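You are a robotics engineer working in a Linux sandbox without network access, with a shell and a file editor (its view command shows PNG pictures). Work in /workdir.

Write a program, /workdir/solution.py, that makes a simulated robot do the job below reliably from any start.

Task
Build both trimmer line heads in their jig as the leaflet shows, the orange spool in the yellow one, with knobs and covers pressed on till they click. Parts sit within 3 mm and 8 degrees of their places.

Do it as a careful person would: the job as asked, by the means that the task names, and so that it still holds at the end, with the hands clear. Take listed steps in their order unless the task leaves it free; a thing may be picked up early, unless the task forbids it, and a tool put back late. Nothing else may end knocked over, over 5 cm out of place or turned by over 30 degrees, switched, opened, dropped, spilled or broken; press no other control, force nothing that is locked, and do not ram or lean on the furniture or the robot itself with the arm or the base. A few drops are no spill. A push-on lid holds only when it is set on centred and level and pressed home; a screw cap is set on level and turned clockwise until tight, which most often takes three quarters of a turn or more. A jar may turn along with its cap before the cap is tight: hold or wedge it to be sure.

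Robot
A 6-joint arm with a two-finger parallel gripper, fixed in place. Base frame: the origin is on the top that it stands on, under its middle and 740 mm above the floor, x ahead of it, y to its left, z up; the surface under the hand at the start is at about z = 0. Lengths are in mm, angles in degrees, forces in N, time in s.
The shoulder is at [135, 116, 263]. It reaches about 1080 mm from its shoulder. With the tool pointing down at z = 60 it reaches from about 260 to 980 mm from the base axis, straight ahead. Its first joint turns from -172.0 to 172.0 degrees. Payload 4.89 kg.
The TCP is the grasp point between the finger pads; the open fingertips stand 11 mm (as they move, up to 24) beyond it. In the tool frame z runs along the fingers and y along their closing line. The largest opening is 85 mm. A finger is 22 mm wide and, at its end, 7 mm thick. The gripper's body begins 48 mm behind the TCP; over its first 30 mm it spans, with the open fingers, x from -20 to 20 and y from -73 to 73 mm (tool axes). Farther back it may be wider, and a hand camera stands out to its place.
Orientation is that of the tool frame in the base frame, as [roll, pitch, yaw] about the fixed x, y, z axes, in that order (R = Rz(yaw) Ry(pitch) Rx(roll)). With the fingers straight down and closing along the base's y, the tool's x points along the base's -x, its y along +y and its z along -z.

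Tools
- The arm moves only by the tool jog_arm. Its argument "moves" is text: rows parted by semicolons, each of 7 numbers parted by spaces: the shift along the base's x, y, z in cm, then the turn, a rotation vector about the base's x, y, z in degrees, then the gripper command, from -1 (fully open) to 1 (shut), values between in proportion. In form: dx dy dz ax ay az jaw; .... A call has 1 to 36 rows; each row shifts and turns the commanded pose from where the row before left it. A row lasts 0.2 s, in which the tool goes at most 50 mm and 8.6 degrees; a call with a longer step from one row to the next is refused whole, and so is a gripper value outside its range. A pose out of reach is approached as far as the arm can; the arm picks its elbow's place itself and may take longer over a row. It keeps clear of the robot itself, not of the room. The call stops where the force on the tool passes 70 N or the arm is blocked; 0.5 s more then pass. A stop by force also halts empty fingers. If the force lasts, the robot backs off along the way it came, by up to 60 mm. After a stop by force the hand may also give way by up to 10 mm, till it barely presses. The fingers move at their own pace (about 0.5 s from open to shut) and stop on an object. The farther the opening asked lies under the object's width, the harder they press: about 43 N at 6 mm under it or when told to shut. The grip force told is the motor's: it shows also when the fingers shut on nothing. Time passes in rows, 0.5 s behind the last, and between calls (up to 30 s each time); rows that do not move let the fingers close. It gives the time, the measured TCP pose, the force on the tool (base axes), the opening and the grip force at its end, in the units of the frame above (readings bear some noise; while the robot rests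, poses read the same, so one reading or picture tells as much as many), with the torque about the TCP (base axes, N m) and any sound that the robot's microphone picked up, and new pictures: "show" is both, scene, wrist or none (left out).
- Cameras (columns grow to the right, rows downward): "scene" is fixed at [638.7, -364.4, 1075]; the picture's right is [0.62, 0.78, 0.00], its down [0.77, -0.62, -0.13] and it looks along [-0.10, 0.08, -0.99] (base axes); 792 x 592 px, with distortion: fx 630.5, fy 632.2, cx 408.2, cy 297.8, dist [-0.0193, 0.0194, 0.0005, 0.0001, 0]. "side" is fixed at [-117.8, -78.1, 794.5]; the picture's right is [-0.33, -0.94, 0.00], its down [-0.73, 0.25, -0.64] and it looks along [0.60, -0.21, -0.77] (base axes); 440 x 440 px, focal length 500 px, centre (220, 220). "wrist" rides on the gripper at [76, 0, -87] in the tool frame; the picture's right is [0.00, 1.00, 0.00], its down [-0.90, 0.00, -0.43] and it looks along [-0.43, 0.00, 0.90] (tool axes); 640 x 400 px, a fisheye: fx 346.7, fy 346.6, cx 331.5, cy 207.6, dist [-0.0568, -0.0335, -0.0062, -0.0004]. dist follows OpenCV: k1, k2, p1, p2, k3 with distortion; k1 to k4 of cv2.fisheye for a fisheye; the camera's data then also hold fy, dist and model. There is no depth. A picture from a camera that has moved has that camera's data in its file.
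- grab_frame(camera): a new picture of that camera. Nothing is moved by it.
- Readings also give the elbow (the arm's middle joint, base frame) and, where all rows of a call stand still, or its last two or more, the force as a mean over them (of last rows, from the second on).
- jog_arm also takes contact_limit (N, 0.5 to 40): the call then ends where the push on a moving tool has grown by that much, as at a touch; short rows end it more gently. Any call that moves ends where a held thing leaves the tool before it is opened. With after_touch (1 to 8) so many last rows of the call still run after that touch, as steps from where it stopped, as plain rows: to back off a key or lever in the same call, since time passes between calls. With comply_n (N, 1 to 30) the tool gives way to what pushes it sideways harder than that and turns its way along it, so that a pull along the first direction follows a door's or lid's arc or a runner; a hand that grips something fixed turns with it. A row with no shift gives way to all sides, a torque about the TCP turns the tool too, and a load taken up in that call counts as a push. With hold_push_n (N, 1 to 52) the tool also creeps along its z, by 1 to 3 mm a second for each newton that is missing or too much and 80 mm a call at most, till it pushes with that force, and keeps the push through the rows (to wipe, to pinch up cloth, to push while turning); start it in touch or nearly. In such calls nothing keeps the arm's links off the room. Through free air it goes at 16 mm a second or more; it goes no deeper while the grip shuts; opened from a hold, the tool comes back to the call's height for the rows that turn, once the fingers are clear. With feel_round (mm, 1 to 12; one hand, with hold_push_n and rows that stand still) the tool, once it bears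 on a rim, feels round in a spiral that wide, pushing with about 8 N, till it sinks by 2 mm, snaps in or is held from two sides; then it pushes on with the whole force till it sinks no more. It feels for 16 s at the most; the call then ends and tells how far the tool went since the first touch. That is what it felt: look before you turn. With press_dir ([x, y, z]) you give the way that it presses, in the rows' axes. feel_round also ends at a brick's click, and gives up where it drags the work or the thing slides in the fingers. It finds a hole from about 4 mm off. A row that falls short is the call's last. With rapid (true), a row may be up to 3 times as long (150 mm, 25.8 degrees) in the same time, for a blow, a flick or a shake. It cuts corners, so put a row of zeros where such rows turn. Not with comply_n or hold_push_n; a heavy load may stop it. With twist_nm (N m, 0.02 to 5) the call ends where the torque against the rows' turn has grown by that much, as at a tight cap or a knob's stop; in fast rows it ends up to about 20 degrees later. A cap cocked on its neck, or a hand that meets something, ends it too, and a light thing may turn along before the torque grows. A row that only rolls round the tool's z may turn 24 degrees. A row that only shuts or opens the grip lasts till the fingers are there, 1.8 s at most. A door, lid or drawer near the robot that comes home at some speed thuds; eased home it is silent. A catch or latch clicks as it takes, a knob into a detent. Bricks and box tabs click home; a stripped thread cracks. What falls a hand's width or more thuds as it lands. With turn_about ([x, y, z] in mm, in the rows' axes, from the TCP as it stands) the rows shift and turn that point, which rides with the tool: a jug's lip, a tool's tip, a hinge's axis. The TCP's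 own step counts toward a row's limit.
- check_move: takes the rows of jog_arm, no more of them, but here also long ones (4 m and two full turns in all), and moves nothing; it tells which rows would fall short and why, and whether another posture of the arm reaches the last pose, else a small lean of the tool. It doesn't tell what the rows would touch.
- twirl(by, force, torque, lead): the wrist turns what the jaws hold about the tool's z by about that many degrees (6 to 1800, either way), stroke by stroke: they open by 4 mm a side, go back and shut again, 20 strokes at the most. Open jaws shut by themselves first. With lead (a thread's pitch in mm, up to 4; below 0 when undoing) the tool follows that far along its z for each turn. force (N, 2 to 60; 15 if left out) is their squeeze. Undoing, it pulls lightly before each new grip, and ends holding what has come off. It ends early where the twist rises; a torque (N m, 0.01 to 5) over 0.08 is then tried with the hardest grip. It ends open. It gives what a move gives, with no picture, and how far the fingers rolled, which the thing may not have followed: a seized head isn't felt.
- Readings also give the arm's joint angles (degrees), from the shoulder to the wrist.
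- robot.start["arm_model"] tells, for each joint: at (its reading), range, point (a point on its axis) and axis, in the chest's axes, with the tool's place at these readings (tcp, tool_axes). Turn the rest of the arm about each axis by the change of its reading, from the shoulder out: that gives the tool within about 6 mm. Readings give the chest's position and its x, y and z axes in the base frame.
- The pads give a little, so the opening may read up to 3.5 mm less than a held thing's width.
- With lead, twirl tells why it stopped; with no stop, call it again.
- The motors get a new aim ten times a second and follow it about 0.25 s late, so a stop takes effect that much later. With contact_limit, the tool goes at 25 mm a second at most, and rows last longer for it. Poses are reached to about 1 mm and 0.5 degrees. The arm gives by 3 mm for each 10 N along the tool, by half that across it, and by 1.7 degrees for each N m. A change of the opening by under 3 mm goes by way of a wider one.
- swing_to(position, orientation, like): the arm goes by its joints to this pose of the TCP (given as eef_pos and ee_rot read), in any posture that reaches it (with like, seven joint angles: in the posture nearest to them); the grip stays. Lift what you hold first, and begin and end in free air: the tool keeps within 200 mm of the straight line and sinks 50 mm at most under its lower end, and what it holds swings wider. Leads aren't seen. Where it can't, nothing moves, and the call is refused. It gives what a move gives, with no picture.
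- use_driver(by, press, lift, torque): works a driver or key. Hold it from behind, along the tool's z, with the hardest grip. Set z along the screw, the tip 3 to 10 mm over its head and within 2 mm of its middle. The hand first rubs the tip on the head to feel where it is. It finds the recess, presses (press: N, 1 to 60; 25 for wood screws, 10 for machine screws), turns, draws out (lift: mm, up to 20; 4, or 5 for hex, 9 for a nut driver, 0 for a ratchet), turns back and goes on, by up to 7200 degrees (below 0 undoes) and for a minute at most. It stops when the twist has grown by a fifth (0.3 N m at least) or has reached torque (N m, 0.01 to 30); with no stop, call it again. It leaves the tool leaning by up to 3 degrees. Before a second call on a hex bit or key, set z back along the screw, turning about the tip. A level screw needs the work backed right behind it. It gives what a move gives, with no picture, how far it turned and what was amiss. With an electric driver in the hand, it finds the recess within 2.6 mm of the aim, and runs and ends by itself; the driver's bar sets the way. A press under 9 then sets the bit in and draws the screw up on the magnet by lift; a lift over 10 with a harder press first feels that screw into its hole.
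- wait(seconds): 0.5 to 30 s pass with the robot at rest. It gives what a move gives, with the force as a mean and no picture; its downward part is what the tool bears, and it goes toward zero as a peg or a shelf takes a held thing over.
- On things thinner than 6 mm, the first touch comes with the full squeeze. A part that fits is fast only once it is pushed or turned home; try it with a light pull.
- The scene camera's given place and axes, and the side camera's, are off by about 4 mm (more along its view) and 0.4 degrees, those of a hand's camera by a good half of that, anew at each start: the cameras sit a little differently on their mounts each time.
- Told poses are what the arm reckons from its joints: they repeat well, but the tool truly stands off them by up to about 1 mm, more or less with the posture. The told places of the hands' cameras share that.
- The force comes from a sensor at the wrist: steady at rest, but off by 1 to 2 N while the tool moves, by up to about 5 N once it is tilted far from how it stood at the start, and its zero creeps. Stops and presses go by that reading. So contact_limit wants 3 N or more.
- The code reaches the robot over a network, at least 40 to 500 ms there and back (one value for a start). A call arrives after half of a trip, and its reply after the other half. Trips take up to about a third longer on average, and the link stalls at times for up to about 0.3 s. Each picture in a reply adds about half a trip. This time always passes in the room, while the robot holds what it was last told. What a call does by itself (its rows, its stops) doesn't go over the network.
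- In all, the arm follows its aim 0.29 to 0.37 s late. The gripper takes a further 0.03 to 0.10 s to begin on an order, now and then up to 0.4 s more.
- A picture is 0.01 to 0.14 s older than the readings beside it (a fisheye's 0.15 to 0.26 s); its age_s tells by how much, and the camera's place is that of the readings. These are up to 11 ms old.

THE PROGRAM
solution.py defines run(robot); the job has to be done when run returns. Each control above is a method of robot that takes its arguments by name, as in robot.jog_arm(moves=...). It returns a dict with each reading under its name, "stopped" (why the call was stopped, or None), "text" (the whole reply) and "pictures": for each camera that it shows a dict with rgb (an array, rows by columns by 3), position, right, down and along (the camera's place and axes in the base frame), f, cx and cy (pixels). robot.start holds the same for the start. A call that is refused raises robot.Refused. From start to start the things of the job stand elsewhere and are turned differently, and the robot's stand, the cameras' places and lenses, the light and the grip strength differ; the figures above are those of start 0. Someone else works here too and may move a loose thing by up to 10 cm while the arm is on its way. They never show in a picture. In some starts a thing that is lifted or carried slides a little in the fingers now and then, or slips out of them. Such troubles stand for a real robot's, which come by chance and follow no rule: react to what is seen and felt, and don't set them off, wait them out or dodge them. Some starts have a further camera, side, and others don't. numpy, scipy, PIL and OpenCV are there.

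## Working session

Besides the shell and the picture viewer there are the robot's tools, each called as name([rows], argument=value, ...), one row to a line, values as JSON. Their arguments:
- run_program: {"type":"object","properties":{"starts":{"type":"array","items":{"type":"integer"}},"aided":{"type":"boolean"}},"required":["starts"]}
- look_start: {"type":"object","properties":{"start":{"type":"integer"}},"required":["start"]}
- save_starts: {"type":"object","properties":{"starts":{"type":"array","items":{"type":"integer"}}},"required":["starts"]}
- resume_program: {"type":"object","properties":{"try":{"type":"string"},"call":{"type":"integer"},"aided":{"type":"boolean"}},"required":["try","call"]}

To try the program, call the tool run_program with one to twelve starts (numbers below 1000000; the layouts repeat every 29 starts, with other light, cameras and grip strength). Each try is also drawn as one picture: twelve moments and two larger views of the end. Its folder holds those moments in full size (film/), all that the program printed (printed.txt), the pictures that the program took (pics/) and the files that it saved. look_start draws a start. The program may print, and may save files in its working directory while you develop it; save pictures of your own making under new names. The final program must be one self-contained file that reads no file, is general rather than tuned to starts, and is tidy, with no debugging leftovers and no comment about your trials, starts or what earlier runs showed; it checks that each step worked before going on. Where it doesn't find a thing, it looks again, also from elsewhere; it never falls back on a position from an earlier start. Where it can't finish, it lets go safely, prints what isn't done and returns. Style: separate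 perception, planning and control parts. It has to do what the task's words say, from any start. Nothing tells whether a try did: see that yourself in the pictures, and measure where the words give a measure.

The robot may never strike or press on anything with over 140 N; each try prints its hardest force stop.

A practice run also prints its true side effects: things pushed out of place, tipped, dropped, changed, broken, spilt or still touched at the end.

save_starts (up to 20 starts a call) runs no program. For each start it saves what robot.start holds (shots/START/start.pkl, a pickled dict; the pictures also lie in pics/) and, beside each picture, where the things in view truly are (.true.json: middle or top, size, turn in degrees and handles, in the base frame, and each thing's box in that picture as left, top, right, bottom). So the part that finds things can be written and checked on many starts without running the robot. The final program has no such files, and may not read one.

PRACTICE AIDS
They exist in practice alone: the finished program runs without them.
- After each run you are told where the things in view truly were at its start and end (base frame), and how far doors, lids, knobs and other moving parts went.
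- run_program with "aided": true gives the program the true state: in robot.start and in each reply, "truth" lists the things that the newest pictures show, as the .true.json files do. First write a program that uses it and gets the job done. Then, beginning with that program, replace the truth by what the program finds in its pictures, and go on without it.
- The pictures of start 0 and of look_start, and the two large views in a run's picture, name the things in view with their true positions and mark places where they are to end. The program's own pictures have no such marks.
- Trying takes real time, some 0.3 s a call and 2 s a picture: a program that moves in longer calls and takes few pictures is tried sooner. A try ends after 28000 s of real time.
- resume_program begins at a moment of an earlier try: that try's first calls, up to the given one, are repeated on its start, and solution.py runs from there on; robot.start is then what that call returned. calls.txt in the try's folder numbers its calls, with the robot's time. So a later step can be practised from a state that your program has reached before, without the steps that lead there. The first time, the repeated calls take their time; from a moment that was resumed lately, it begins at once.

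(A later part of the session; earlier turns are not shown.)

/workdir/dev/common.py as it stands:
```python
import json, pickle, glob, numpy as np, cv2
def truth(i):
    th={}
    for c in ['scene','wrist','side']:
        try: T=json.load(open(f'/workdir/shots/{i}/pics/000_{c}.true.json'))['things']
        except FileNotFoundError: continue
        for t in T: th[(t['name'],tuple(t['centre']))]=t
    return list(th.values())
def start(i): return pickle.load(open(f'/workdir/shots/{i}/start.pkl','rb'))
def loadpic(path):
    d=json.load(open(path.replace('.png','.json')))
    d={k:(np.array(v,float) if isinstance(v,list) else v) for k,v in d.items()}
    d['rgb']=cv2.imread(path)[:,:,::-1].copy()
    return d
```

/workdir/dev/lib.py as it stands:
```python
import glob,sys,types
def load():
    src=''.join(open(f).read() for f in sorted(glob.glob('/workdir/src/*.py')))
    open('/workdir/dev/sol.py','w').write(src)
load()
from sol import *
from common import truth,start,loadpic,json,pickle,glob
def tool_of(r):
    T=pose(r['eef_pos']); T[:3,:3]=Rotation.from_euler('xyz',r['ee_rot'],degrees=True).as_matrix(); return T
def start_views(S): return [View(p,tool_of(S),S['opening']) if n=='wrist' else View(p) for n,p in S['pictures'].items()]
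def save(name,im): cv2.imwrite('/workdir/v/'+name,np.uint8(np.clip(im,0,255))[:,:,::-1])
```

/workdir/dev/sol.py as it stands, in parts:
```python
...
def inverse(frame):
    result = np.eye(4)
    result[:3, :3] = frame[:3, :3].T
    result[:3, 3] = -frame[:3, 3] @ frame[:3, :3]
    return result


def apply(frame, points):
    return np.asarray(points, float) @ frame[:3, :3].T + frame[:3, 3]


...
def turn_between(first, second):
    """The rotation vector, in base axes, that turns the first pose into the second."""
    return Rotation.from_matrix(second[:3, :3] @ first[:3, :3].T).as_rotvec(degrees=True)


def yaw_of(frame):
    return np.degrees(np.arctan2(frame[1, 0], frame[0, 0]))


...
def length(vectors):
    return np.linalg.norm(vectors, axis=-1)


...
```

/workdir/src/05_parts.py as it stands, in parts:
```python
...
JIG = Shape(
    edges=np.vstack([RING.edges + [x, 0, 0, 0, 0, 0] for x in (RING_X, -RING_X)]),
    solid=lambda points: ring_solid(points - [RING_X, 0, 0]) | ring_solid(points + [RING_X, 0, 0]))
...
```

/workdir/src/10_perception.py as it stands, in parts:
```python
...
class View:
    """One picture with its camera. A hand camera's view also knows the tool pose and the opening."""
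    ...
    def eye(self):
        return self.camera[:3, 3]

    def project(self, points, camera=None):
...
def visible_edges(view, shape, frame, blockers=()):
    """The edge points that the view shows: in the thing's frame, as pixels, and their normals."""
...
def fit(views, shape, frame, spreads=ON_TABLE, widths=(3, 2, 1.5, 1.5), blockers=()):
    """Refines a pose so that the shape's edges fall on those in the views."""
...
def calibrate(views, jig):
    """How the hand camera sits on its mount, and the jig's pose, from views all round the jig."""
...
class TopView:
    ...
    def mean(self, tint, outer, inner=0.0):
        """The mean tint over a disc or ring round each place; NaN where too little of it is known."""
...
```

```bash
cd /workdir; grep -v '^   >\|^settle\|stock' runs/011_start15/log.txt | cut -c1-250 | sed 's/np.float64//g' | grep -v '^grasp\|^near\|^two\|^above' | head -120
```

```text
jig [ 499.13 -248.8    -0.  ] 0.03 mount [ 1.78  1.09 -2.95] [-0.15  0.1  -0.04]
===== yellow housing of the yellow head
held [ 0.31  0.24 35.98] -75.09
load yellow housing 0.79 flat [ 0.21 -0.48 -0.  ] [ 0.  -0.   0.4] free [ 0.01 -0.59  0.13] [ 0.19 -0.2   0.53] at [ 738.   -201.17    0.02] [('yellow housing', [739.0, -202.0, 17.0], -117.0, 0, [0.0, 34.0])]
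load yellow housing 0.32 flat [ 1.95 -0.07 -0.01] [-0.   -0.   -0.23] free [ 1.83  0.11 -0.06] [-0.27 -0.18 -0.39] at [ 566.44 -245.43   21.43] [('yellow housing', [567.0, -247.0, 38.0], 0.0, 0, [21.0, 56.0])]
target [ 0.01 -0.11  0.  ]
INSERT yellow housing of the yellow head 0 short -0.28 off [0.02 0.09] [('yellow housing', [568.0, -250.0, 27.0], 0.0, 0, [10.0, 44.0])]
  push 12 foot -0.38 False
PLACED yellow housing of the yellow head [ 0.43 -0.01 -0.  ] 0.22 [0.39] [('yellow housing', [568.0, -250.0, 27.0], 0.0, 0, [10.0, 44.0])]
===== red housing of the red head
held [ 0.15 -0.48 36.9 ] 89.99
load red housing 0.74 flat [-0.44  0.72 -0.  ] [ 0.    0.   -0.07] free [-0.54  0.86  0.12] [-0.19 -0.08 -0.14] at [ 352.66 -109.73   -0.3 ] [('red housing', [353.0, -111.0, 17.0], 119.0, 0, [0.0, 34.0])]
load red housing 0.43 flat [-1.18  0.11  0.  ] [ 0.   -0.   -0.03] free [-1.1   0.14 -0.29] [-0.19 -0.03 -0.02] at [ 431.58 -247.56   20.8 ] [('red housing', [433.0, -249.0, 38.0], 180.0, 0, [21.0, 56.0])]
target [-0.13  0.31  0.  ]
INSERT red housing of the red head 0 short -0.80 off [-0.06  0.37] [('red housing', [432.0, -250.0, 27.0], -180.0, 0, [10.0, 44.0])]
  push 12 foot -0.80 False
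PLACED red housing of the red head [ 0.21 -0.54 -0.  ] 0.51 [0.39] [('red housing', [432.0, -250.0, 27.0], -180.0, 0, [10.0, 44.0])]
===== eyelet of the yellow head
held [ 0.63  0.67 29.06] 89.65
load eyelet 0.41 flat [ 0.49 -0.26 -0.  ] [ 0.01 -0.    0.97] free [ 0.44 -0.17 -0.53] [ 0.62 -1.19  1.71] at [ 249.02 -312.5     0.04] [('line eyelet', [250.0, -313.0, 8.0], -135.0, 0, [0.0, 17.0])]
load eyelet 0.29 flat [-0.31 -0.85 -0.  ] [-0.   -0.   -0.78] free [-0.63 -0.79 -0.31] [-0.35 -1.5  -1.24] at [ 605.58 -248.61   49.24] [('line eyelet', [607.0, -250.0, 58.0], -179.0, 0, [49.0, 66.0])]
target [ 0.02  0.36 -0.  ]
INSERT eyelet of the yellow head 0 short -0.35 off [0.04 0.63] [('line eyelet', [608.0, -249.0, 31.0], -180.0, 0, [23.0, 40.0])]
  push 12 foot 12.15 False
PLACED eyelet of the yellow head [ 0.69 -0.41  0.  ] 0.80 [0.5] [('line eyelet', [609.0, -250.0, 31.0], -180.0, 0, [23.0, 40.0])]
===== eyelet of the yellow head
held [-0.04 -0.71 28.79] 89.92
load eyelet 0.44 flat [-0.57 -0.99 -0.01] [ 0.    0.02 -1.93] free [-0.55 -0.85  0.64] [-0.48  1.56 -2.19] at [ 298.3  -412.17   -0.39] [('line eyelet', [299.0, -412.0, 8.0], -176.0, 0, [0.0, 17.0])]
load eyelet 0.31 flat [ 0.44 -0.21 -0.  ] [-0.   0.  -0.1] free [ 0.37 -0.14  0.04] [-0.37 -0.23 -0.25] at [ 527.75 -248.09   48.71] [('line eyelet', [529.0, -248.0, 57.0], 178.0, 0, [49.0, 66.0])]
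target [ 0.36 -0.06 -0.  ]
INSERT eyelet of the yellow head 0 short -0.49 off [ 0.34 -0.14] [('line eyelet', [530.0, -250.0, 31.0], 178.0, 1, [23.0, 40.0])]
  push 12 foot 12.11 False
PLACED eyelet of the yellow head [ 0.57 -0.35  0.  ] 0.40 [0.45] [('line eyelet', [530.0, -250.0, 31.0], 178.0, 0, [23.0, 40.0])]
===== eyelet of the red head
held [-0.34 -0.56 27.92] 90.10
load eyelet 0.49 flat [ 0.08 -0.74 -0.  ] [-0.   -0.    0.18] free [ 0.1  -0.69  0.06] [0.12 0.2  0.35] at [ 501.8  -104.78   -0.12] [('line eyelet', [503.0, -106.0, 8.0], -163.0, 0, [0.0, 17.0])]
load eyelet 0.35 flat [-0.2  -0.14  0.  ] [ 0.    0.   -0.24] free [-0.5  -0.12  0.45] [-0.06  0.05 -0.32] at [ 470.23 -249.57   48.19] [('line eyelet', [471.0, -250.0, 57.0], -179.0, 0, [48.0, 65.0])]
target [ 0.17  0.23 -0.  ]
INSERT eyelet of the red head 0 short -0.12 off [ 0.54 -0.01] [('line eyelet', [472.0, -250.0, 31.0], -179.0, 0, [23.0, 40.0])]
  push 12 foot 12.48 False
PLACED eyelet of the red head [ 0.61 -0.25  0.  ] -0.42 [0.53] [('line eyelet', [472.0, -250.0, 31.0], -179.0, 0, [23.0, 40.0])]
===== eyelet of the red head
held [-0.33 -0.04 28.5 ] 89.82
load eyelet 0.53 flat [ 0.24 -0.79 -0.  ] [ 0.    0.   -0.18] free [-0.09 -0.85  0.36] [ 0.19 -0.19 -0.36] at [ 846.07 -230.35    0.5 ] [('line eyelet', [847.0, -231.0, 8.0], 5.0, 0, [0.0, 17.0])]
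load eyelet 0.34 flat [ 0.39 -0.07  0.  ] [ 0.    0.   -0.06] free [ 0.05 -0.06  0.63] [ 0.07  0.77 -0.06] at [ 391.89 -249.2    48.5 ] [('line eyelet', [393.0, -251.0, 56.0], 0.0, 0, [48.0, 65.0])]
target [ 0.07  0.36 -0.  ]
INSERT eyelet of the red head 0 short 0.50 off [-0.19  0.29] [('line eyelet', [393.0, -251.0, 31.0], 0.0, 0, [23.0, 40.0])]
  push 12 foot 13.00 False
PLACED eyelet of the red head [ 0.17 -0.31  0.  ] 0.99 [0.51] [('line eyelet', [393.0, -251.0, 31.0], 0.0, 0, [23.0, 40.0])]
===== spring of the yellow head
held [-0.11 -0.63 28.01] 90.00
load spring 0.50 flat [ 0.07 -0.85  0.  ] [-0. -0.  0.] free [ 0.01 -0.73 -0.05] [-0.56 -0.55  0.  ] at [ 447.05 -109.43   -0.11] [('coil spring', [448.0, -110.0, 8.0], -79.0, 0, [0.0, 16.0])]
load spring 0.46 flat [-1.45 -0.14  0.  ] [-0.  0. -0.] free [-1.33  0.28 -0.2 ] [-1.96  0.82  0.  ] at [ 566.   -248.77   42.48] [('yellow housing', [569.0, -250.0, 27.0], 0.0, 0, [10.0, 44.0]), ('coil spring', [567.0, -250.0, 51.0], -168.0, 0, [43.
target [ 0.57 -0.16 -0.  ]
INSERT spring of the yellow head 0 short -0.62 off [ 0.05 -0.29] [('yellow housing', [569.0, -250.0, 27.0], 0.0, 0, [10.0, 44.0]), ('coil spring', [568.0, -250.0, 22.0], -168.0, 0, [14.0, 30.0])]
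  push 12 foot 2.19 False
PLACED spring of the yellow head [-0.56  0.12 -0.  ] 0.00 [0.27] [('yellow housing', [569.0, -250.0, 27.0], 0.0, 0, [10.0, 44.0]), ('coil spring', [569.0, -251.0, 22.0], -171.0, 0, [14.0, 30.0])]
===== spring of the red head
held [ 0.02 -0.01 27.42] 60.21
load spring 0.57 flat [-0.16 -1.05  0.  ] [-0. -0.  0.] free [-0.41 -0.82  0.33] [-1.26 -0.03  0.  ] at [ 541.82 -372.6    -0.12] [('coil spring', [543.0, -373.0, 8.0], -73.0, 1, [0.0, 16.0])]
load spring 0.54 flat [-0.99  0.17 -0.  ] [-0. -0.  0.] free [-0.96  0.25 -0.19] [ 0.11 -0.28  0.  ] at [ 430.55 -249.79   42.18] [('coil spring', [432.0, -251.0, 50.0], -132.0, 1, [42.0, 58.0]), ('red housing', [432.0, -250.0, 27.0], -179.0, 0, [10.
target [-0.02  0.22 -0.  ]
INSERT spring of the red head 0 short -0.61 off [0.03 0.34] [('coil spring', [433.0, -250.0, 22.0], -132.0, 0, [14.0, 30.0]), ('red housing', [432.0, -250.0, 27.0], -179.0, 0, [10.0, 44.0])]
  push 12 foot 1.59 False
PLACED spring of the red head [ 0.22 -0.02 -0.  ] -0.00 [0.53] [('coil spring', [433.0, -251.0, 22.0], -134.0, 0, [14.0, 30.0]), ('red housing', [432.0, -250.0, 27.0], -179.0, 0, [10.0, 44.0])]
===== orange spool of the yellow head
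held [ 0.08  0.18 46.56] -3.29
load orange spool 0.75 flat [-0.03 -0.67 -0.  ] [ 0. -0.  0.] free [-0.09 -0.71 -0.01] [ 0.15 -0.21  0.  ] at [ 708.05 -353.91    0.04] [('orange line spool', [709.0, -355.0, 20.0], 45.0, 0, [0.0, 40.0])]
load orange spool 0.40 flat [ 0.47 -0.24 -0.  ] [-0. -0.  0.] free [ 0.36 -0.2   0.16] [-0.   -0.06  0.  ] at [ 567.92 -247.57   42.24] [('yellow housing', [569.0, -250.0, 27.0], 0.0, 0, [10.0, 44.0]), ('orange line spool', [569.0, -249.0, 62.0], 45.
target [ 0.42 -0.17 -0.  ]
INSERT orange spool of the yellow head 0 short 0.34 off [ 0.77 -0.09] [('yellow housing', [569.0, -250.0, 27.0], 0.0, 0, [10.0, 44.0]), ('orange line spool', [569.0, -250.0, 38.0], 45.0, 0, [18.0, 58.0]), ('coil spring', [569.0, -251.0, 22.0], -171.0
  push 12 foot 7.94 False
PLACED orange spool of the yellow head [ 0.83 -0.46 -0.  ] 0.01 [0.44] [('yellow housing', [569.0, -250.0, 27.0], 0.0, 0, [10.0, 44.0]), ('orange line spool', [569.0, -250.0, 38.0], 45.0, 0, [18.0, 58.0]), ('coil spring', [569.0, -251.0, 22.0], -171.
===== green spool of the red head
TROUBLE the green spool has moved
===== green spool of the red head
held [ 1.06 -0.19 48.1 ] 74.32
load green spool 0.75 flat [-0.19 -0.92  0.  ] [ 0.  0. -0.] free [-0.11 -0.93  0.06] [ 0.1  0.2 -0. ] at [ 208.8  -427.89    0.09] [('green line spool', [210.0, -429.0, 20.0], 146.0, 0, [0.0, 40.0])]
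load green spool 0.41 flat [-1.52  0.5   0.  ] [0. 0. 0.] free [-1.43  0.47  0.02] [0.07 0.22 0.  ] at [ 430.02 -249.57   41.99] [('coil spring', [433.0, -251.0, 22.0], -134.0, 0, [14.0, 30.0]), ('red housing', [432.0, -250.0, 27.0], -179.0, 0, [10.0
target [ 0.05  0.04 -0.  ]
INSERT green spool of the red head 0 short 0.10 off [-0.4  -0.93] [('coil spring', [433.0, -251.0, 22.0], -134.0, 0, [14.0, 30.0]), ('red housing', [432.0, -250.0, 27.0], -179.0, 0, [10.0, 44.0]), ('green line spool', [432.0, -251.0, 38.0], 72.0, 0, 
  push 12 foot 7.70 False
PLACED green spool of the red head [-0.16 -0.3  -0.  ] 0.14 [0.43] [('coil spring', [433.0, -251.0, 22.0], -134.0, 0, [14.0, 30.0]), ('red housing', [432.0, -250.0, 27.0], -179.0, 0, [10.0, 44.0]), ('green line spool', [433.0, -251.0, 38.0], 72.0, 0,
===== knob of the yellow head
held [ 0.62 -0.29 29.92] 4.20
load knob 0.58 flat [ 0.04 -0.55 -0.  ] [-0. -0.  0.] free [ 0.19 -0.45 -0.37] [-0.4  -0.45  0.  ] at [ 873.5  -277.15   -0.52] [('bump knob', [874.0, -278.0, 12.0], -176.0, 0, [0.0, 24.0])]
load knob 0.30 flat [ 0.52 -0.28 -0.  ] [-0.  0.  0.] free [ 1.05 -0.27 -0.51] [-0.31  1.26  0.  ] at [ 568.12 -247.57   61.98] [('yellow housing', [569.0, -250.0, 27.0], 0.0, 0, [10.0, 44.0]), ('orange line spool', [569.0, -250.0, 38.0], 45.0, 0, [1
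target [ 0.38 -0.01 -0.  ]
INSERT knob of the yellow head 0 short 5.19 off [ 0.12 -0.29] [('yellow housing', [569.0, -250.0, 27.0], 0.0, 0, [10.0, 44.0]), ('orange line spool', [568.0, -250.0, 38.0], 45.0, 1, [17.0, 59.0]), ('coil spring', [569.0, -251.0, 22.0], -171.0, 0, [14
  push 12 foot 32.69 False
  push 20 foot 24.49 False
  push 30 foot 22.39 False
  push 40 foot 22.29 False
PLACED knob of the yellow head [-0.71  0.04 -5.71] -0.25 [0.39] [('yellow housing', [569.0, -250.0, 27.0], 0.0, 0, [10.0, 44.0]), ('orange line spool', [568.0, -250.0, 38.0], 50.0, 0, [18.0, 58.0]), ('coil spring', [569.0, -251.0, 22.0], -170.0, 0, [
===== knob of the red head
held [-0.12  0.21 29.98] -6.91
load knob 0.66 flat [-0.21 -0.53  0.  ] [ 0.  0. -0.] free [-0.03 -0.88  0.14] [ 1.24  1.42 -0.  ] at [ 211.16 -366.22    0.22] [('bump knob', [211.0, -367.0, 12.0], -60.0, 0, [0.0, 24.0])]
load knob 0.32 flat [ 0.44 -0.03  0.  ] [-0. -0. -0.] free [0.45 0.19 0.21] [-1.07  1.36 -0.  ] at [ 432.2  -249.49   62.32] [('coil spring', [433.0, -251.0, 22.0], -134.0, 0, [14.0, 30.0]), ('red housing', [432.0, -250.0, 27.0], -179.0, 0, [10.0, 44
target [-0.01  0.2  -0.  ]
INSERT knob of the red head 0 short 16.82 off [ 0.27 -0.22] [('coil spring', [432.0, -250.0, 22.0], -134.0, 0, [14.0, 30.0]), ('red housing', [432.0, -250.0, 27.0], -179.0, 0, [10.0, 44.0]), ('green line spool', [432.0, -250.0, 38.0], 72.0, 0, [18.0,
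  push 12 foot 33.32 False
  push 20 foot 26.82 False
  push 30 foot 22.42 False
  push 40 foot 22.32 False
PLACED knob of the red head [-0.24  0.46 -5.68] -0.54 [0.35] [('coil spring', [433.0, -251.0, 22.0], -134.0, 0, [14.0, 30.0]), ('red housing', [432.0, -250.0, 27.0], -179.0, 0, [10.0, 44.0]), ('green line spool', [432.0, -251.0, 38.0], 72.0, 0, [18.0
===== yellow cover of the yellow head
held [-0.15  0.43 29.22] -2.98
load yellow cover 0.68 flat [ 0.21 -0.77  0.  ] [-0.   -0.    0.01] free [ 0.5  -0.71 -0.34] [-0.33 -0.01  0.01] at [595.02 -96.43   0.19] [('yellow cover', [596.0, -97.0, 10.0], 103.0, 0, [0.0, 19.0])]
load yellow cover 0.46 flat [ 0.16  0.05 -0.  ] [-0.  0. -0.] free [0.17 0.04 0.01] [-0.01  0.06 -0.  ] at [ 567.42 -248.63   71.39] [('yellow housing', [569.0, -250.0, 27.0], 0.0, 0, [10.0, 44.0]), ('orange line spool', [568.0, -250.0, 38.0], 50.0, 
target [ 0.24 -0.26 -0.  ]
INSERT yellow cover of the yellow head 0 short 3.99 off [0.47 0.31] [('yellow housing', [569.0, -250.0, 27.0], 0.0, 0, [10.0, 44.0]), ('orange line spool', [568.0, -250.0, 38.0], 50.0, 0, [18.0, 58.0]), ('coil spring', [569.0, -250.0, 22.0], -170.0, 
  push 12 foot 29.99 False
  push 20 foot 29.59 False
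  push 30 foot 28.99 False
  push 40 foot 28.89 False
PLACED yellow cover of the yellow head [-0.37 -0.    2.89] -4.63 [0.36] [('yellow housing', [569.0, -250.0, 27.0], 0.0, 0, [10.0, 44.0]), ('orange line spool', [568.0, -250.0, 38.0], 50.0, 0, [18.0, 58.0]), ('coil spring', [569.0, -251.0, 22.0], -170
===== red cover of the red head
held [ 0.11 -0.1  29.69] 29.38
load red cover 0.72 flat [-0.03 -1.13  0.  ] [0. 0. 0.] free [-0.01 -1.15 -0.04] [ 0.25  0.28 -0.  ] at [ 400.71 -389.32    0.21] [('red cover', [401.0, -391.0, 10.0], -96.0, 0, [0.0, 19.0])]
load red cover 0.48 flat [-0.57  0.49 -0.  ] [ 0.  0. -0.] free [-0.21  0.5  -0.6 ] [-0.02  0.57 -0.01] at [ 430.85 -250.07   70.51] [('coil spring', [433.0, -251.0, 22.0], -134.0, 0, [14.0, 30.0]), ('red housing', [432.0, -250.0, 27.0], -179.0, 0, [
```

View /workdir/runs/011_start15/film.png

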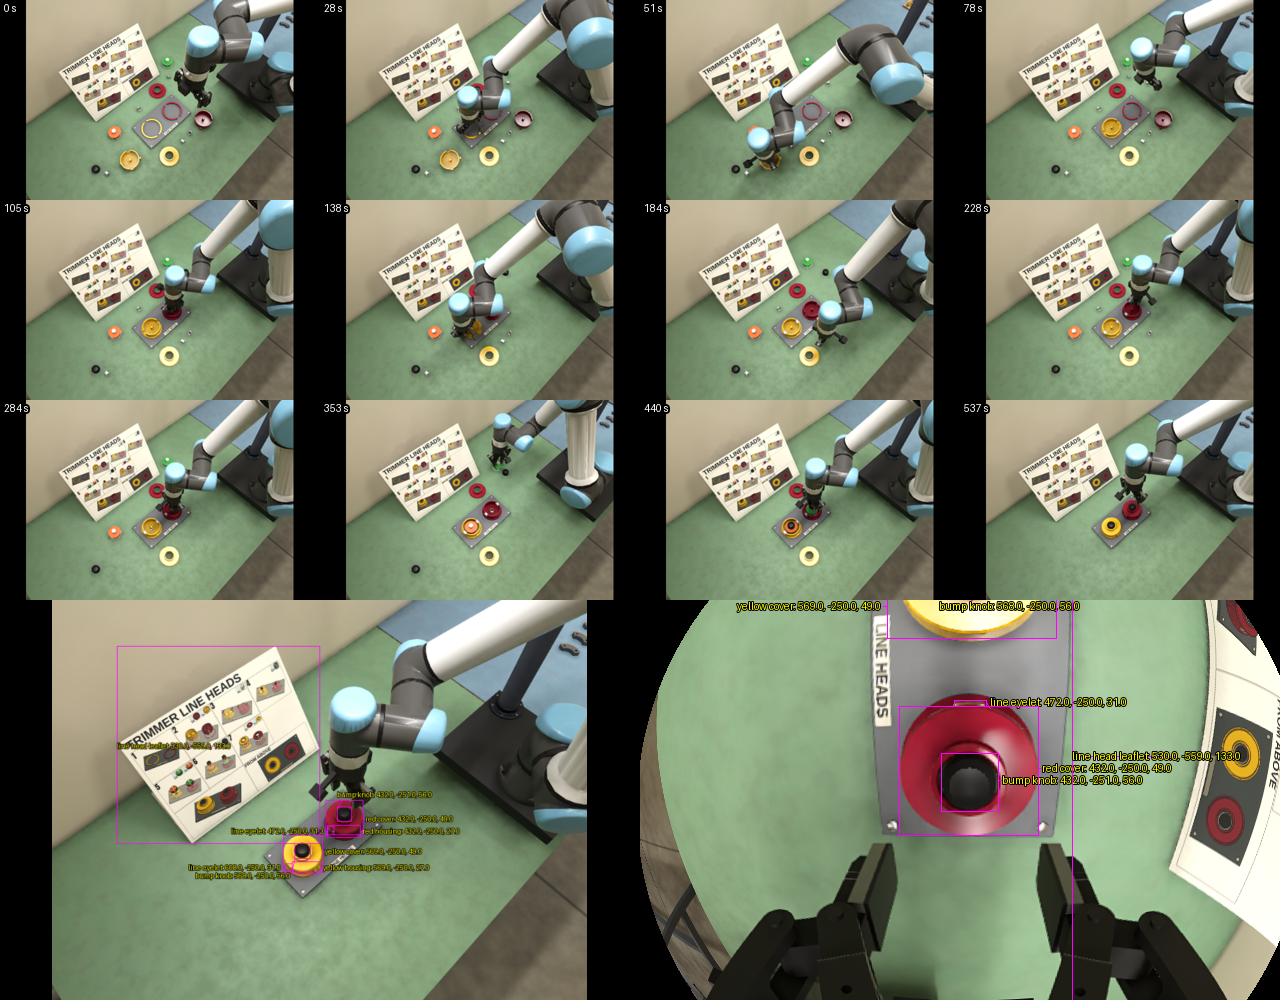

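```bash
cd /workdir; for s in 15 14; do awk '/^===== knob of the yellow/,0' runs/011_start$s/log.txt | grep "contact_limit': 7\|hold_push\|^=====\|sound\|heard" | cut -c1-260; done; grep -ih "click\|snap\|sound\|heard" runs/011_*/log.txt | head; awk '/^===== knob of the yellow/,0' runs/011_start15/log.txt | grep "^PLACED" | sed 's/.*\(bump knob[^)]*)\)/\1/' | cut -c1-200; tail -3 runs/011_start15/calls.txt | cut -c1-300
```

```text
===== knob of the yellow head
   > 408.10 [566.4, -249.9, 73.4] [-180.0, 0.0, 0.2] F [-0.2, 0.3, 0.6] o 34.80 24.60 {'contact_limit': 7} stopped in row 8: the force on the tool changed by as much as was asked; the commanded pose now lies on the ro {'heard': 'snap'}
   > 410.30 [567.2, -250.2, 72.9] [179.9, -0.1, 0.2] F [-1.09, 1.0, 11.05] o 34.80 24.30 {'hold_push_n': 12}  
   > 412.60 [567.7, -250.5, 64.7] [179.9, -0.2, 0.1] F [-0.91, 1.05, 14.04] o 34.30 24.50 {'hold_push_n': 20}  
   > 414.90 [567.8, -250.6, 62.6] [179.9, -0.4, 0.3] F [-2.01, 3.43, 26.72] o 34.30 24.70 {'hold_push_n': 30}  
   > 417.10 [568.0, -250.6, 62.5] [179.9, -0.3, 0.3] F [-3.7, 6.14, 38.45] o 34.30 25.00 {'hold_push_n': 40}  
   > 418.90 [567.8, -250.3, 61.9] [179.9, -0.3, 0.3] F [-0.39, 0.06, 1.0] o 42.50 0.10   {'heard': 'pop'}
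===== knob of the red head
   > 448.60 [431.6, -250.2, 85.1] [-179.9, 0.0, 0.3] F [0.0, 0.1, -0.6] o 34.80 24.90 {'contact_limit': 7} stopped in row 4: the force on the tool changed by as much as was asked; the commanded pose now lies on the ro 
   > 450.90 [431.5, -249.8, 73.6] [-179.9, 0.0, 0.3] F [-0.34, 1.04, 6.93] o 34.80 24.70 {'hold_push_n': 12}  {'heard': 'snap'}
   > 453.20 [431.9, -249.9, 67.1] [-180.0, -0.1, 0.3] F [-0.31, 0.77, 14.06] o 34.80 25.30 {'hold_push_n': 20}  
   > 455.50 [432.2, -250.3, 62.7] [-180.0, -0.1, 0.3] F [-2.09, 2.9, 25.68] o 34.80 24.70 {'hold_push_n': 30}  
   > 457.70 [432.4, -250.5, 62.6] [179.9, -0.2, 0.3] F [-3.17, 4.59, 38.41] o 34.80 24.90 {'hold_push_n': 40}  
   > 459.70 [432.3, -250.3, 63.0] [179.9, -0.2, 0.3] F [-0.16, 0.2, 0.25] o 42.90 0.00   {'heard': 'pop'}
===== yellow cover of the yellow head
   > 487.90 [567.9, -249.3, 69.5] [-179.8, 0.4, 0.2] F [-0.1, 0.5, 1.0] o 46.40 25.10 {'contact_limit': 7} stopped in row 12: the force on the tool changed by as much as was asked; the commanded pose now lies on the r {'heard': 'snap'}
   > 490.10 [568.1, -249.4, 69.5] [-179.8, 0.4, 0.2] F [-2.69, 2.32, 10.59] o 46.40 25.20 {'hold_push_n': 12}  
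   > 492.40 [568.2, -249.6, 69.1] [-179.8, 0.4, 0.1] F [-4.77, 3.9, 18.53] o 46.40 25.10 {'hold_push_n': 20}  
   > 494.70 [568.3, -249.6, 68.5] [-180.0, 0.3, 0.0] F [-5.45, 3.88, 27.95] o 46.40 24.60 {'hold_push_n': 30}  
   > 496.90 [568.3, -249.7, 68.4] [180.0, 0.3, 0.0] F [-7.69, 5.36, 38.56] o 46.40 24.40 {'hold_push_n': 40}  
===== red cover of the red head
   > 521.40 [432.0, -249.6, 69.8] [-179.8, -0.1, 0.8] F [-0.3, 0.1, 0.3] o 47.50 25.20 {'contact_limit': 7} stopped in row 12: the force on the tool changed by as much as was asked; the commanded pose now lies on the r {'heard': 'snap'}
   > 523.60 [432.2, -249.6, 68.4] [-179.9, -0.2, 0.9] F [-1.85, 2.36, 10.52] o 47.50 24.10 {'hold_push_n': 12}  
   > 525.90 [432.4, -249.7, 68.2] [-179.9, -0.1, 0.9] F [-3.37, 4.14, 19.22] o 47.50 24.50 {'hold_push_n': 20}  
   > 528.20 [432.5, -249.8, 68.1] [-179.9, -0.1, 0.8] F [-5.1, 6.41, 28.9] o 47.50 24.80 {'hold_push_n': 30}  
   > 530.40 [432.7, -249.8, 68.1] [-179.9, -0.1, 0.8] F [-6.68, 8.52, 38.84] o 47.50 24.40 {'hold_push_n': 40}  
===== knob of the yellow head
   > 452.70 [618.1, -300.4, 73.0] [-179.8, 0.2, 0.3] F [0.0, -0.2, 1.5] o 34.80 24.40 {'contact_limit': 7} stopped in row 8: the force on the tool changed by as much as was asked; the commanded pose now lies on the ro {'heard': 'snap'}
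   > 455.20 [618.5, -300.8, 72.8] [-179.9, 0.1, 0.3] F [-1.64, 1.26, 10.72] o 34.80 24.80 {'hold_push_n': 12}  
   > 457.60 [619.3, -300.9, 69.1] [-180.0, -0.1, 0.3] F [-1.32, 0.61, 16.44] o 34.40 24.30 {'hold_push_n': 20}  
   > 460.10 [619.3, -300.9, 63.3] [-180.0, -0.2, 0.3] F [-1.51, 1.92, 25.39] o 34.00 22.60 {'hold_push_n': 30}  
   > 462.60 [619.5, -300.9, 63.1] [-180.0, -0.2, 0.3] F [-4.56, 4.58, 38.7] o 34.00 22.80 {'hold_push_n': 40}  
   > 464.70 [619.5, -300.8, 63.5] [-180.0, -0.2, 0.3] F [0.0, 0.0, 0.38] o 42.00 0.00   {'heard': 'pop'}
===== knob of the red head
   > 492.30 [482.2, -300.2, 73.2] [179.6, -0.5, -0.6] F [0.0, -0.1, 1.0] o 34.80 24.80 {'contact_limit': 7} stopped in row 8: the force on the tool changed by as much as was asked; the commanded pose now lies on the ro {'heard': 'snap'}
   > 494.70 [482.7, -300.7, 73.0] [179.6, -0.5, -0.6] F [-1.83, 1.93, 10.8] o 34.80 25.20 {'hold_push_n': 12}  
   > 497.20 [483.0, -300.7, 69.0] [179.4, -0.7, -0.5] F [-0.56, 0.97, 16.33] o 34.40 24.30 {'hold_push_n': 20}  
   > 499.80 [483.1, -300.9, 63.3] [179.5, -0.7, -0.6] F [-1.98, 1.98, 25.19] o 34.00 25.10 {'hold_push_n': 30}  
   > 502.20 [483.3, -300.9, 63.2] [179.5, -0.7, -0.6] F [-4.63, 5.05, 38.37] o 34.00 25.40 {'hold_push_n': 40}  
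   > 504.40 [483.3, -300.8, 63.5] [179.6, -0.5, -0.6] F [-0.05, 0.01, 0.42] o 42.00 0.00   {'heard': 'pop'}
===== yellow cover of the yellow head
   > 541.50 [618.0, -300.4, 69.5] [-179.7, 0.1, 0.2] F [-1.1, 0.4, -0.2] o 48.00 25.10 {'contact_limit': 7} stopped in row 12: the force on the tool changed by as much as was asked; the commanded pose now lies on the r {'heard': 'snap'}
   > 544.00 [617.9, -300.3, 69.3] [-179.8, 0.0, 0.2] F [-4.23, 2.76, 11.1] o 48.00 24.40 {'hold_push_n': 12}  
   > 546.50 [618.0, -300.2, 69.0] [-179.9, 0.0, 0.1] F [-6.06, 4.62, 18.64] o 48.00 24.90 {'hold_push_n': 20}  
   > 548.90 [618.0, -300.3, 68.9] [-179.9, 0.0, 0.1] F [-8.82, 6.81, 28.44] o 48.00 25.00 {'hold_push_n': 30}  
   > 551.40 [618.0, -300.3, 68.8] [-179.9, 0.0, 0.1] F [-11.45, 8.7, 38.43] o 48.00 25.10 {'hold_push_n': 40}  
===== red cover of the red head
   > 581.90 [482.2, -300.3, 69.5] [179.9, 0.2, -0.7] F [0.3, -0.1, 1.1] o 47.20 24.30 {'contact_limit': 7} stopped in row 12: the force on the tool changed by as much as was asked; the commanded pose now lies on the r {'heard': 'snap'}
   > 584.40 [482.3, -300.4, 69.4] [179.8, 0.1, -0.8] F [-1.75, 2.06, 10.54] o 46.80 25.20 {'hold_push_n': 12}  
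   > 586.90 [482.1, -300.7, 68.9] [179.9, 0.1, -0.9] F [-3.52, 3.62, 18.42] o 46.80 24.90 {'hold_push_n': 20}  
   > 589.40 [482.2, -300.7, 68.8] [179.9, 0.1, -0.8] F [-5.26, 6.01, 28.93] o 46.80 25.10 {'hold_push_n': 30}  
   > 591.90 [482.2, -300.7, 68.7] [179.9, 0.0, -0.8] F [-5.05, 8.02, 38.46] o 46.80 24.70 {'hold_push_n': 40}  
   > 452.70 [618.1, -300.4, 73.0] [-179.8, 0.2, 0.3] F [0.0, -0.2, 1.5] o 34.80 24.40 {'contact_limit': 7} stopped in row 8: the force on the tool changed by as much as was asked; the commanded pose now lies on the ro {'heard': 'snap'}
   > 464.70 [619.5, -300.8, 63.5] [-180.0, -0.2, 0.3] F [0.0, 0.0, 0.38] o 42.00 0.00   {'heard': 'pop'}
   > 492.30 [482.2, -300.2, 73.2] [179.6, -0.5, -0.6] F [0.0, -0.1, 1.0] o 34.80 24.80 {'contact_limit': 7} stopped in row 8: the force on the tool changed by as much as was asked; the commanded pose now lies on the ro {'heard': 'snap'}
   > 504.40 [483.3, -300.8, 63.5] [179.6, -0.5, -0.6] F [-0.05, 0.01, 0.42] o 42.00 0.00   {'heard': 'pop'}
   > 541.50 [618.0, -300.4, 69.5] [-179.7, 0.1, 0.2] F [-1.1, 0.4, -0.2] o 48.00 25.10 {'contact_limit': 7} stopped in row 12: the force on the tool changed by as much as was asked; the commanded pose now lies on the r {'heard': 'snap'}
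   > 581.90 [482.2, -300.3, 69.5] [179.9, 0.2, -0.7] F [0.3, -0.1, 1.1] o 47.20 24.30 {'contact_limit': 7} stopped in row 12: the force on the tool changed by as much as was asked; the commanded pose now lies on the r {'heard': 'snap'}
   > 408.10 [566.4, -249.9, 73.4] [-180.0, 0.0, 0.2] F [-0.2, 0.3, 0.6] o 34.80 24.60 {'contact_limit': 7} stopped in row 8: the force on the tool changed by as much as was asked; the commanded pose now lies on the ro {'heard': 'snap'}
   > 418.90 [567.8, -250.3, 61.9] [179.9, -0.3, 0.3] F [-0.39, 0.06, 1.0] o 42.50 0.10   {'heard': 'pop'}
   > 450.90 [431.5, -249.8, 73.6] [-179.9, 0.0, 0.3] F [-0.34, 1.04, 6.93] o 34.80 24.70 {'hold_push_n': 12}  {'heard': 'snap'}
   > 459.70 [432.3, -250.3, 63.0] [179.9, -0.2, 0.3] F [-0.16, 0.2, 0.25] o 42.90 0.00   {'heard': 'pop'}
bump knob', [568.0, -250.0, 56.0], -170.0, 0, [44.0, 68.0])]
bump knob', [432.0, -251.0, 56.0], -60.0, 0, [44.0, 68.0])]
bump knob', [568.0, -250.0, 56.0], -170.0, 0, [44.0, 68.0]), ('yellow cover', [569.0, -250.0, 49.0], 104.0, 0, [40.0, 59.0])]
bump knob', [432.0, -251.0, 56.0], -61.0, 0, [44.0, 68.0]), ('red cover', [432.0, -250.0, 49.0], -125.0, 0, [40.0, 59.0])]
360 534.3 s jog_arm
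361 535.1 s jog_arm
362 537.3 s jog_arm
```

```bash
cd /workdir/dev; cat > rv.py <<'EOF'
from lib import *
import os
np.set_printoptions(precision=2,suppress=True,linewidth=200)
def records(run):
    d=f'/workdir/runs/{run}'; R=[]
    with open(d+'/views.pkl','rb') as f:
        while True:
            try: R.append(pickle.load(f))
            except EOFError: break
    files=sorted(glob.glob(d+'/pics/*wrist.png'))[1:]
    return {r[0]:(f,)+r[1:] for r,f in zip(R,files)}
def view(R,n):
    f,tool,op,mount,tr,pos=R[n]; p=loadpic(f); assert abs(p['position']-pos).max()<0.2
    v=View(p,tool,op,mount); v.rgb=p['rgb']; v.truth=tr; return v
def room(run): return pickle.load(open(f'/workdir/runs/{run}/room.pkl','rb'))
def overlay(v,shape,frame,blockers=(),half=110,zoom=2):
    c=v.project(apply(frame,[0,0,10])); M=np.array([[zoom,0,half*zoom-c[0]*zoom],[0,zoom,half*zoom-c[1]*zoom]])
    im=cv2.warpAffine(v.rgb,M,(2*half*zoom,)*2,flags=cv2.INTER_CUBIC)
    for p in visible_edges(v,shape,frame,blockers)[1]: cv2.circle(im,tuple(np.int32((M@[*p,1])*16)),14,(0,255,255),-1,cv2.LINE_AA,4)
    return im
EOF
python3 - <<'EOF'
from rv import *
R=records('011_start15')
for n in list(R)[8:22]:
    v=view(R,n); q=inverse(v.tool)@v.told; print(n,v.tool[:3,3],round(yaw_of(v.tool)),v.opening,q[:3,3],turn_between(np.eye(4),q))
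EOF
grep -n "pic'\|^load" ../runs/011_start15/log.txt | sed -n 9,24p | cut -c1-150
```

```text
9 [ 566.3 -251.5   47.7] 0 85.1 [ 74.61  -0.71 -86.3 ] [-19.94 -19.98  88.39]
10 [ 658.5 -248.3  185.2] 0 85.1 [ 74.7   -0.8  -86.54] [-20.01 -20.03  88.41]
11 [ 685.3 -190.8  132.9] -12 25.5 [ 74.95  -0.49 -86.  ] [-20.02 -20.04  88.4 ]
12 [ 737.8 -201.8   66.8] -12 25.5 [ 74.44  -0.48 -86.2 ] [-20.02 -20.02  88.41]
13 [ 737.7 -201.6   36. ] -12 12.1 [ 74.58  -0.46 -86.45] [-19.97 -19.95  88.42]
14 [ 567.6 -247.6   57.4] 105 12.1 [ 76.66  -0.48 -86.33] [-20.02 -20.04  88.39]
15 [ 568.3 -250.6   73.9] 105 20.0 [ 76.66  -0.44 -86.44] [-20.02 -20.01  88.39]
16 [ 339.1 -248.4  184.9] 180 85.1 [ 76.01   0.73 -85.98] [-19.95 -20.02  88.39]
17 [399.7 -85.6 132.5] -151 25.3 [ 76.02   1.03 -86.16] [-19.98 -19.97  88.38]
18 [ 353.4 -110.5   67.3] -151 25.3 [ 76.17   0.98 -86.21] [-19.97 -19.95  88.38]
19 [ 352.9 -110.5   36.6] -151 12.1 [ 75.91   0.86 -86.03] [-19.99 -20.03  88.35]
20 [ 432.4 -249.1   57.7] -90 12.1 [ 74.76   0.88 -86.43] [-19.94 -19.97  88.39]
21 [ 432.1 -250.    73.9] -90 20.0 [ 75.05   0.83 -86.23] [-19.94 -19.96  88.41]
22 [ 289.5 -349.   115.7] 136 24.0 [ 76.76  -0.17 -86.13] [-20.04 -20.02  88.42]
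18:   > 37.80 [566.3, -251.5, 47.7] [179.8, 0.0, 0.3] F [-0.24, -0.04, 0.1] o 85.10 0.00   {'pic': 9}
22:   > 41.20 [658.5, -248.3, 185.2] [-179.8, -15.2, 0.0] F [-0.62, -0.35, -0.09] o 85.10 0.10   {'pic': 10}
27:   > 44.60 [685.3, -190.8, 132.9] [179.8, 0.0, -12.3] F [-0.55, -0.19, -0.13] o 25.50 0.20   {'pic': 11}
33:   > 48.50 [737.8, -201.8, 66.8] [179.8, 0.0, -12.3] F [-0.31, 0.04, 0.14] o 25.50 0.10   {'pic': 12}
40:   > 53.40 [737.7, -201.6, 36.0] [-180.0, 0.5, -12.3] F [-0.6, 0.16, 0.74] o 12.10 24.90   {'pic': 13}
41:load yellow housing 0.79 flat [ 0.21 -0.48 -0.  ] [ 0.  -0.   0.4] free [ 0.01 -0.59  0.13] [ 0.19 -0.2   0.53] at [ 738.   -201.17    0.02] [('yel
44:   > 59.70 [567.6, -247.6, 57.4] [180.0, 0.1, 105.2] F [-0.23, -0.27, -0.52] o 12.10 25.30   {'pic': 14}
45:load yellow housing 0.32 flat [ 1.95 -0.07 -0.01] [-0.   -0.   -0.23] free [ 1.83  0.11 -0.06] [-0.27 -0.18 -0.39] at [ 566.44 -245.43   21.43] [('
65:   > 75.00 [568.3, -250.6, 73.9] [-179.6, 0.4, 105.2] F [-0.31, 0.11, -0.77] o 20.00 0.10   {'pic': 15}
69:   > 79.00 [339.1, -248.4, 184.9] [-180.0, -15.2, 179.7] F [0.54, 0.21, -0.14] o 85.10 0.00   {'pic': 16}
77:   > 82.90 [399.7, -85.6, 132.5] [179.9, 0.2, -151.2] F [-0.34, -0.27, -0.15] o 25.30 0.20   {'pic': 17}
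83:   > 86.20 [353.4, -110.5, 67.3] [-179.6, 0.0, -150.7] F [-0.1, -0.31, 0.02] o 25.30 0.00   {'pic': 18}
94:   > 93.60 [352.9, -110.5, 36.6] [179.9, -0.2, -151.2] F [-0.1, -0.11, 0.53] o 12.10 25.10   {'pic': 19}
95:load red housing 0.74 flat [-0.44  0.72 -0.  ] [ 0.    0.   -0.07] free [-0.54  0.86  0.12] [-0.19 -0.08 -0.14] at [ 352.66 -109.73   -0.3 ] [('red
98:   > 98.80 [432.4, -249.1, 57.7] [180.0, 0.1, -90.4] F [-0.14, -0.05, -0.64] o 12.10 24.30   {'pic': 20}
99:load red housing 0.43 flat [-1.18  0.11  0.  ] [ 0.   -0.   -0.03] free [-1.1   0.14 -0.29] [-0.19 -0.03 -0.02] at [ 431.58 -247.56   20.8 ] [('red
```

```bash
cd /workdir/dev; python3 - <<'EOF'
from rv import *
for run in ('011_start15','011_start14','011_start16','011_start19'):
    R=records(run); A=[];b=[];Q=[];P=[]
    for n,(f,tool,op,m,tr,pos) in R.items():
        A.append(np.hstack([tool[:3,:3],np.eye(3)])); b.append(pos-tool[:3,3]); P.append(tool[:3,3])
        d=json.load(open(f.replace('.png','.json'))); ax=np.stack([d['right'],d['down'],d['along']],1); Q.append(Rotation.from_matrix(tool[:3,:3].T@ax))
    x=np.linalg.lstsq(np.vstack(A),np.concatenate(b),rcond=1e-2)[0]; res=(np.concatenate(b)-np.vstack(A)@x).reshape(-1,3)
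    Q=Rotation.concatenate(Q); print(run,x,'res',res.std(0),'rot',(Q*Q.mean().inv()).as_rotvec(degrees=True).std(0))
    near=length(np.array(P)[:,:2]-room(run)[0][:2,3])<110; print('   near jig',res[near].mean(0),res[near].std(0))
    j,L,m=room(run); N=[n for n in R if (R[n][3]==np.eye(4)).all()]
    for mode in (0,1):
        V=[view(R,n) for n in N]
        if mode:
            seat=inverse(V[0].tool)@V[0].told
            for v in V: v.told=v.tool@seat; v.camera=v.told
        jj,mm=calibrate(V,j); E=[]
        for v in V:
            v.camera=v.told@mm; E.append(fit([v],JIG,jj)[:2,3]-jj[:2,3])
        print('   mode',mode,jj[:2,3],mm[:3,3],'per-view scatter',np.array(E).std(0))
EOF
```

```text
011_start15 [ 75.66   0.02 -87.21  -0.78   0.78  -0.92] res [0.15 0.12 0.15] rot [0.03 0.03 0.03]
   near jig [ 0.01  0.01 -0.02] [0.15 0.13 0.14]
   mode 0 [ 499.13 -248.8 ] [ 1.79  1.05 -2.96] per-view scatter [0.13 0.21]
   mode 1 [ 499.91 -249.58] [ 1.2   1.68 -2.49] per-view scatter [0.11 0.17]
011_start14 [ 75.05   0.   -86.08  -0.22  -0.83  -1.08] res [0.15 0.17 0.17] rot [0.05 0.04 0.03]
   near jig [-0.01 -0.    0.02] [0.13 0.19 0.19]
   mode 0 [ 550.6 -301.5] [-1.23  2.12 -8.83] per-view scatter [0.29 0.44]
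   mode 1 [ 550.91 -300.46] [-0.28  2.53 -8.54] per-view scatter [0.3  0.44]
011_start16 [ 75.67   0.   -87.2    0.45   0.77  -0.84] res [0.16 0.19 0.15] rot [0.03 0.04 0.02]
   near jig [ 0.02  0.04 -0.02] [0.19 0.19 0.14]
   mode 0 [ 550.18 -299.09] [-0.38 -0.81 -1.84] per-view scatter [0.12 0.14]
   mode 1 [ 549.7  -299.83] [-1.38 -0.66 -1.9 ] per-view scatter [0.11 0.17]
011_start19 [ 75.68  -0.01 -87.06   0.28   0.99  -0.79] res [0.18 0.14 0.15] rot [0.09 0.05 0.03]
   near jig [ 0.02 -0.02  0.03] [0.16 0.15 0.12]
   mode 0 [ 550.25 -298.88] [ 0.22 -0.12 -3.26] per-view scatter [0.12 0.18]
   mode 1 [ 550.25 -299.91] [-0.9   0.09 -3.34] per-view scatter [0.1  0.18]
```

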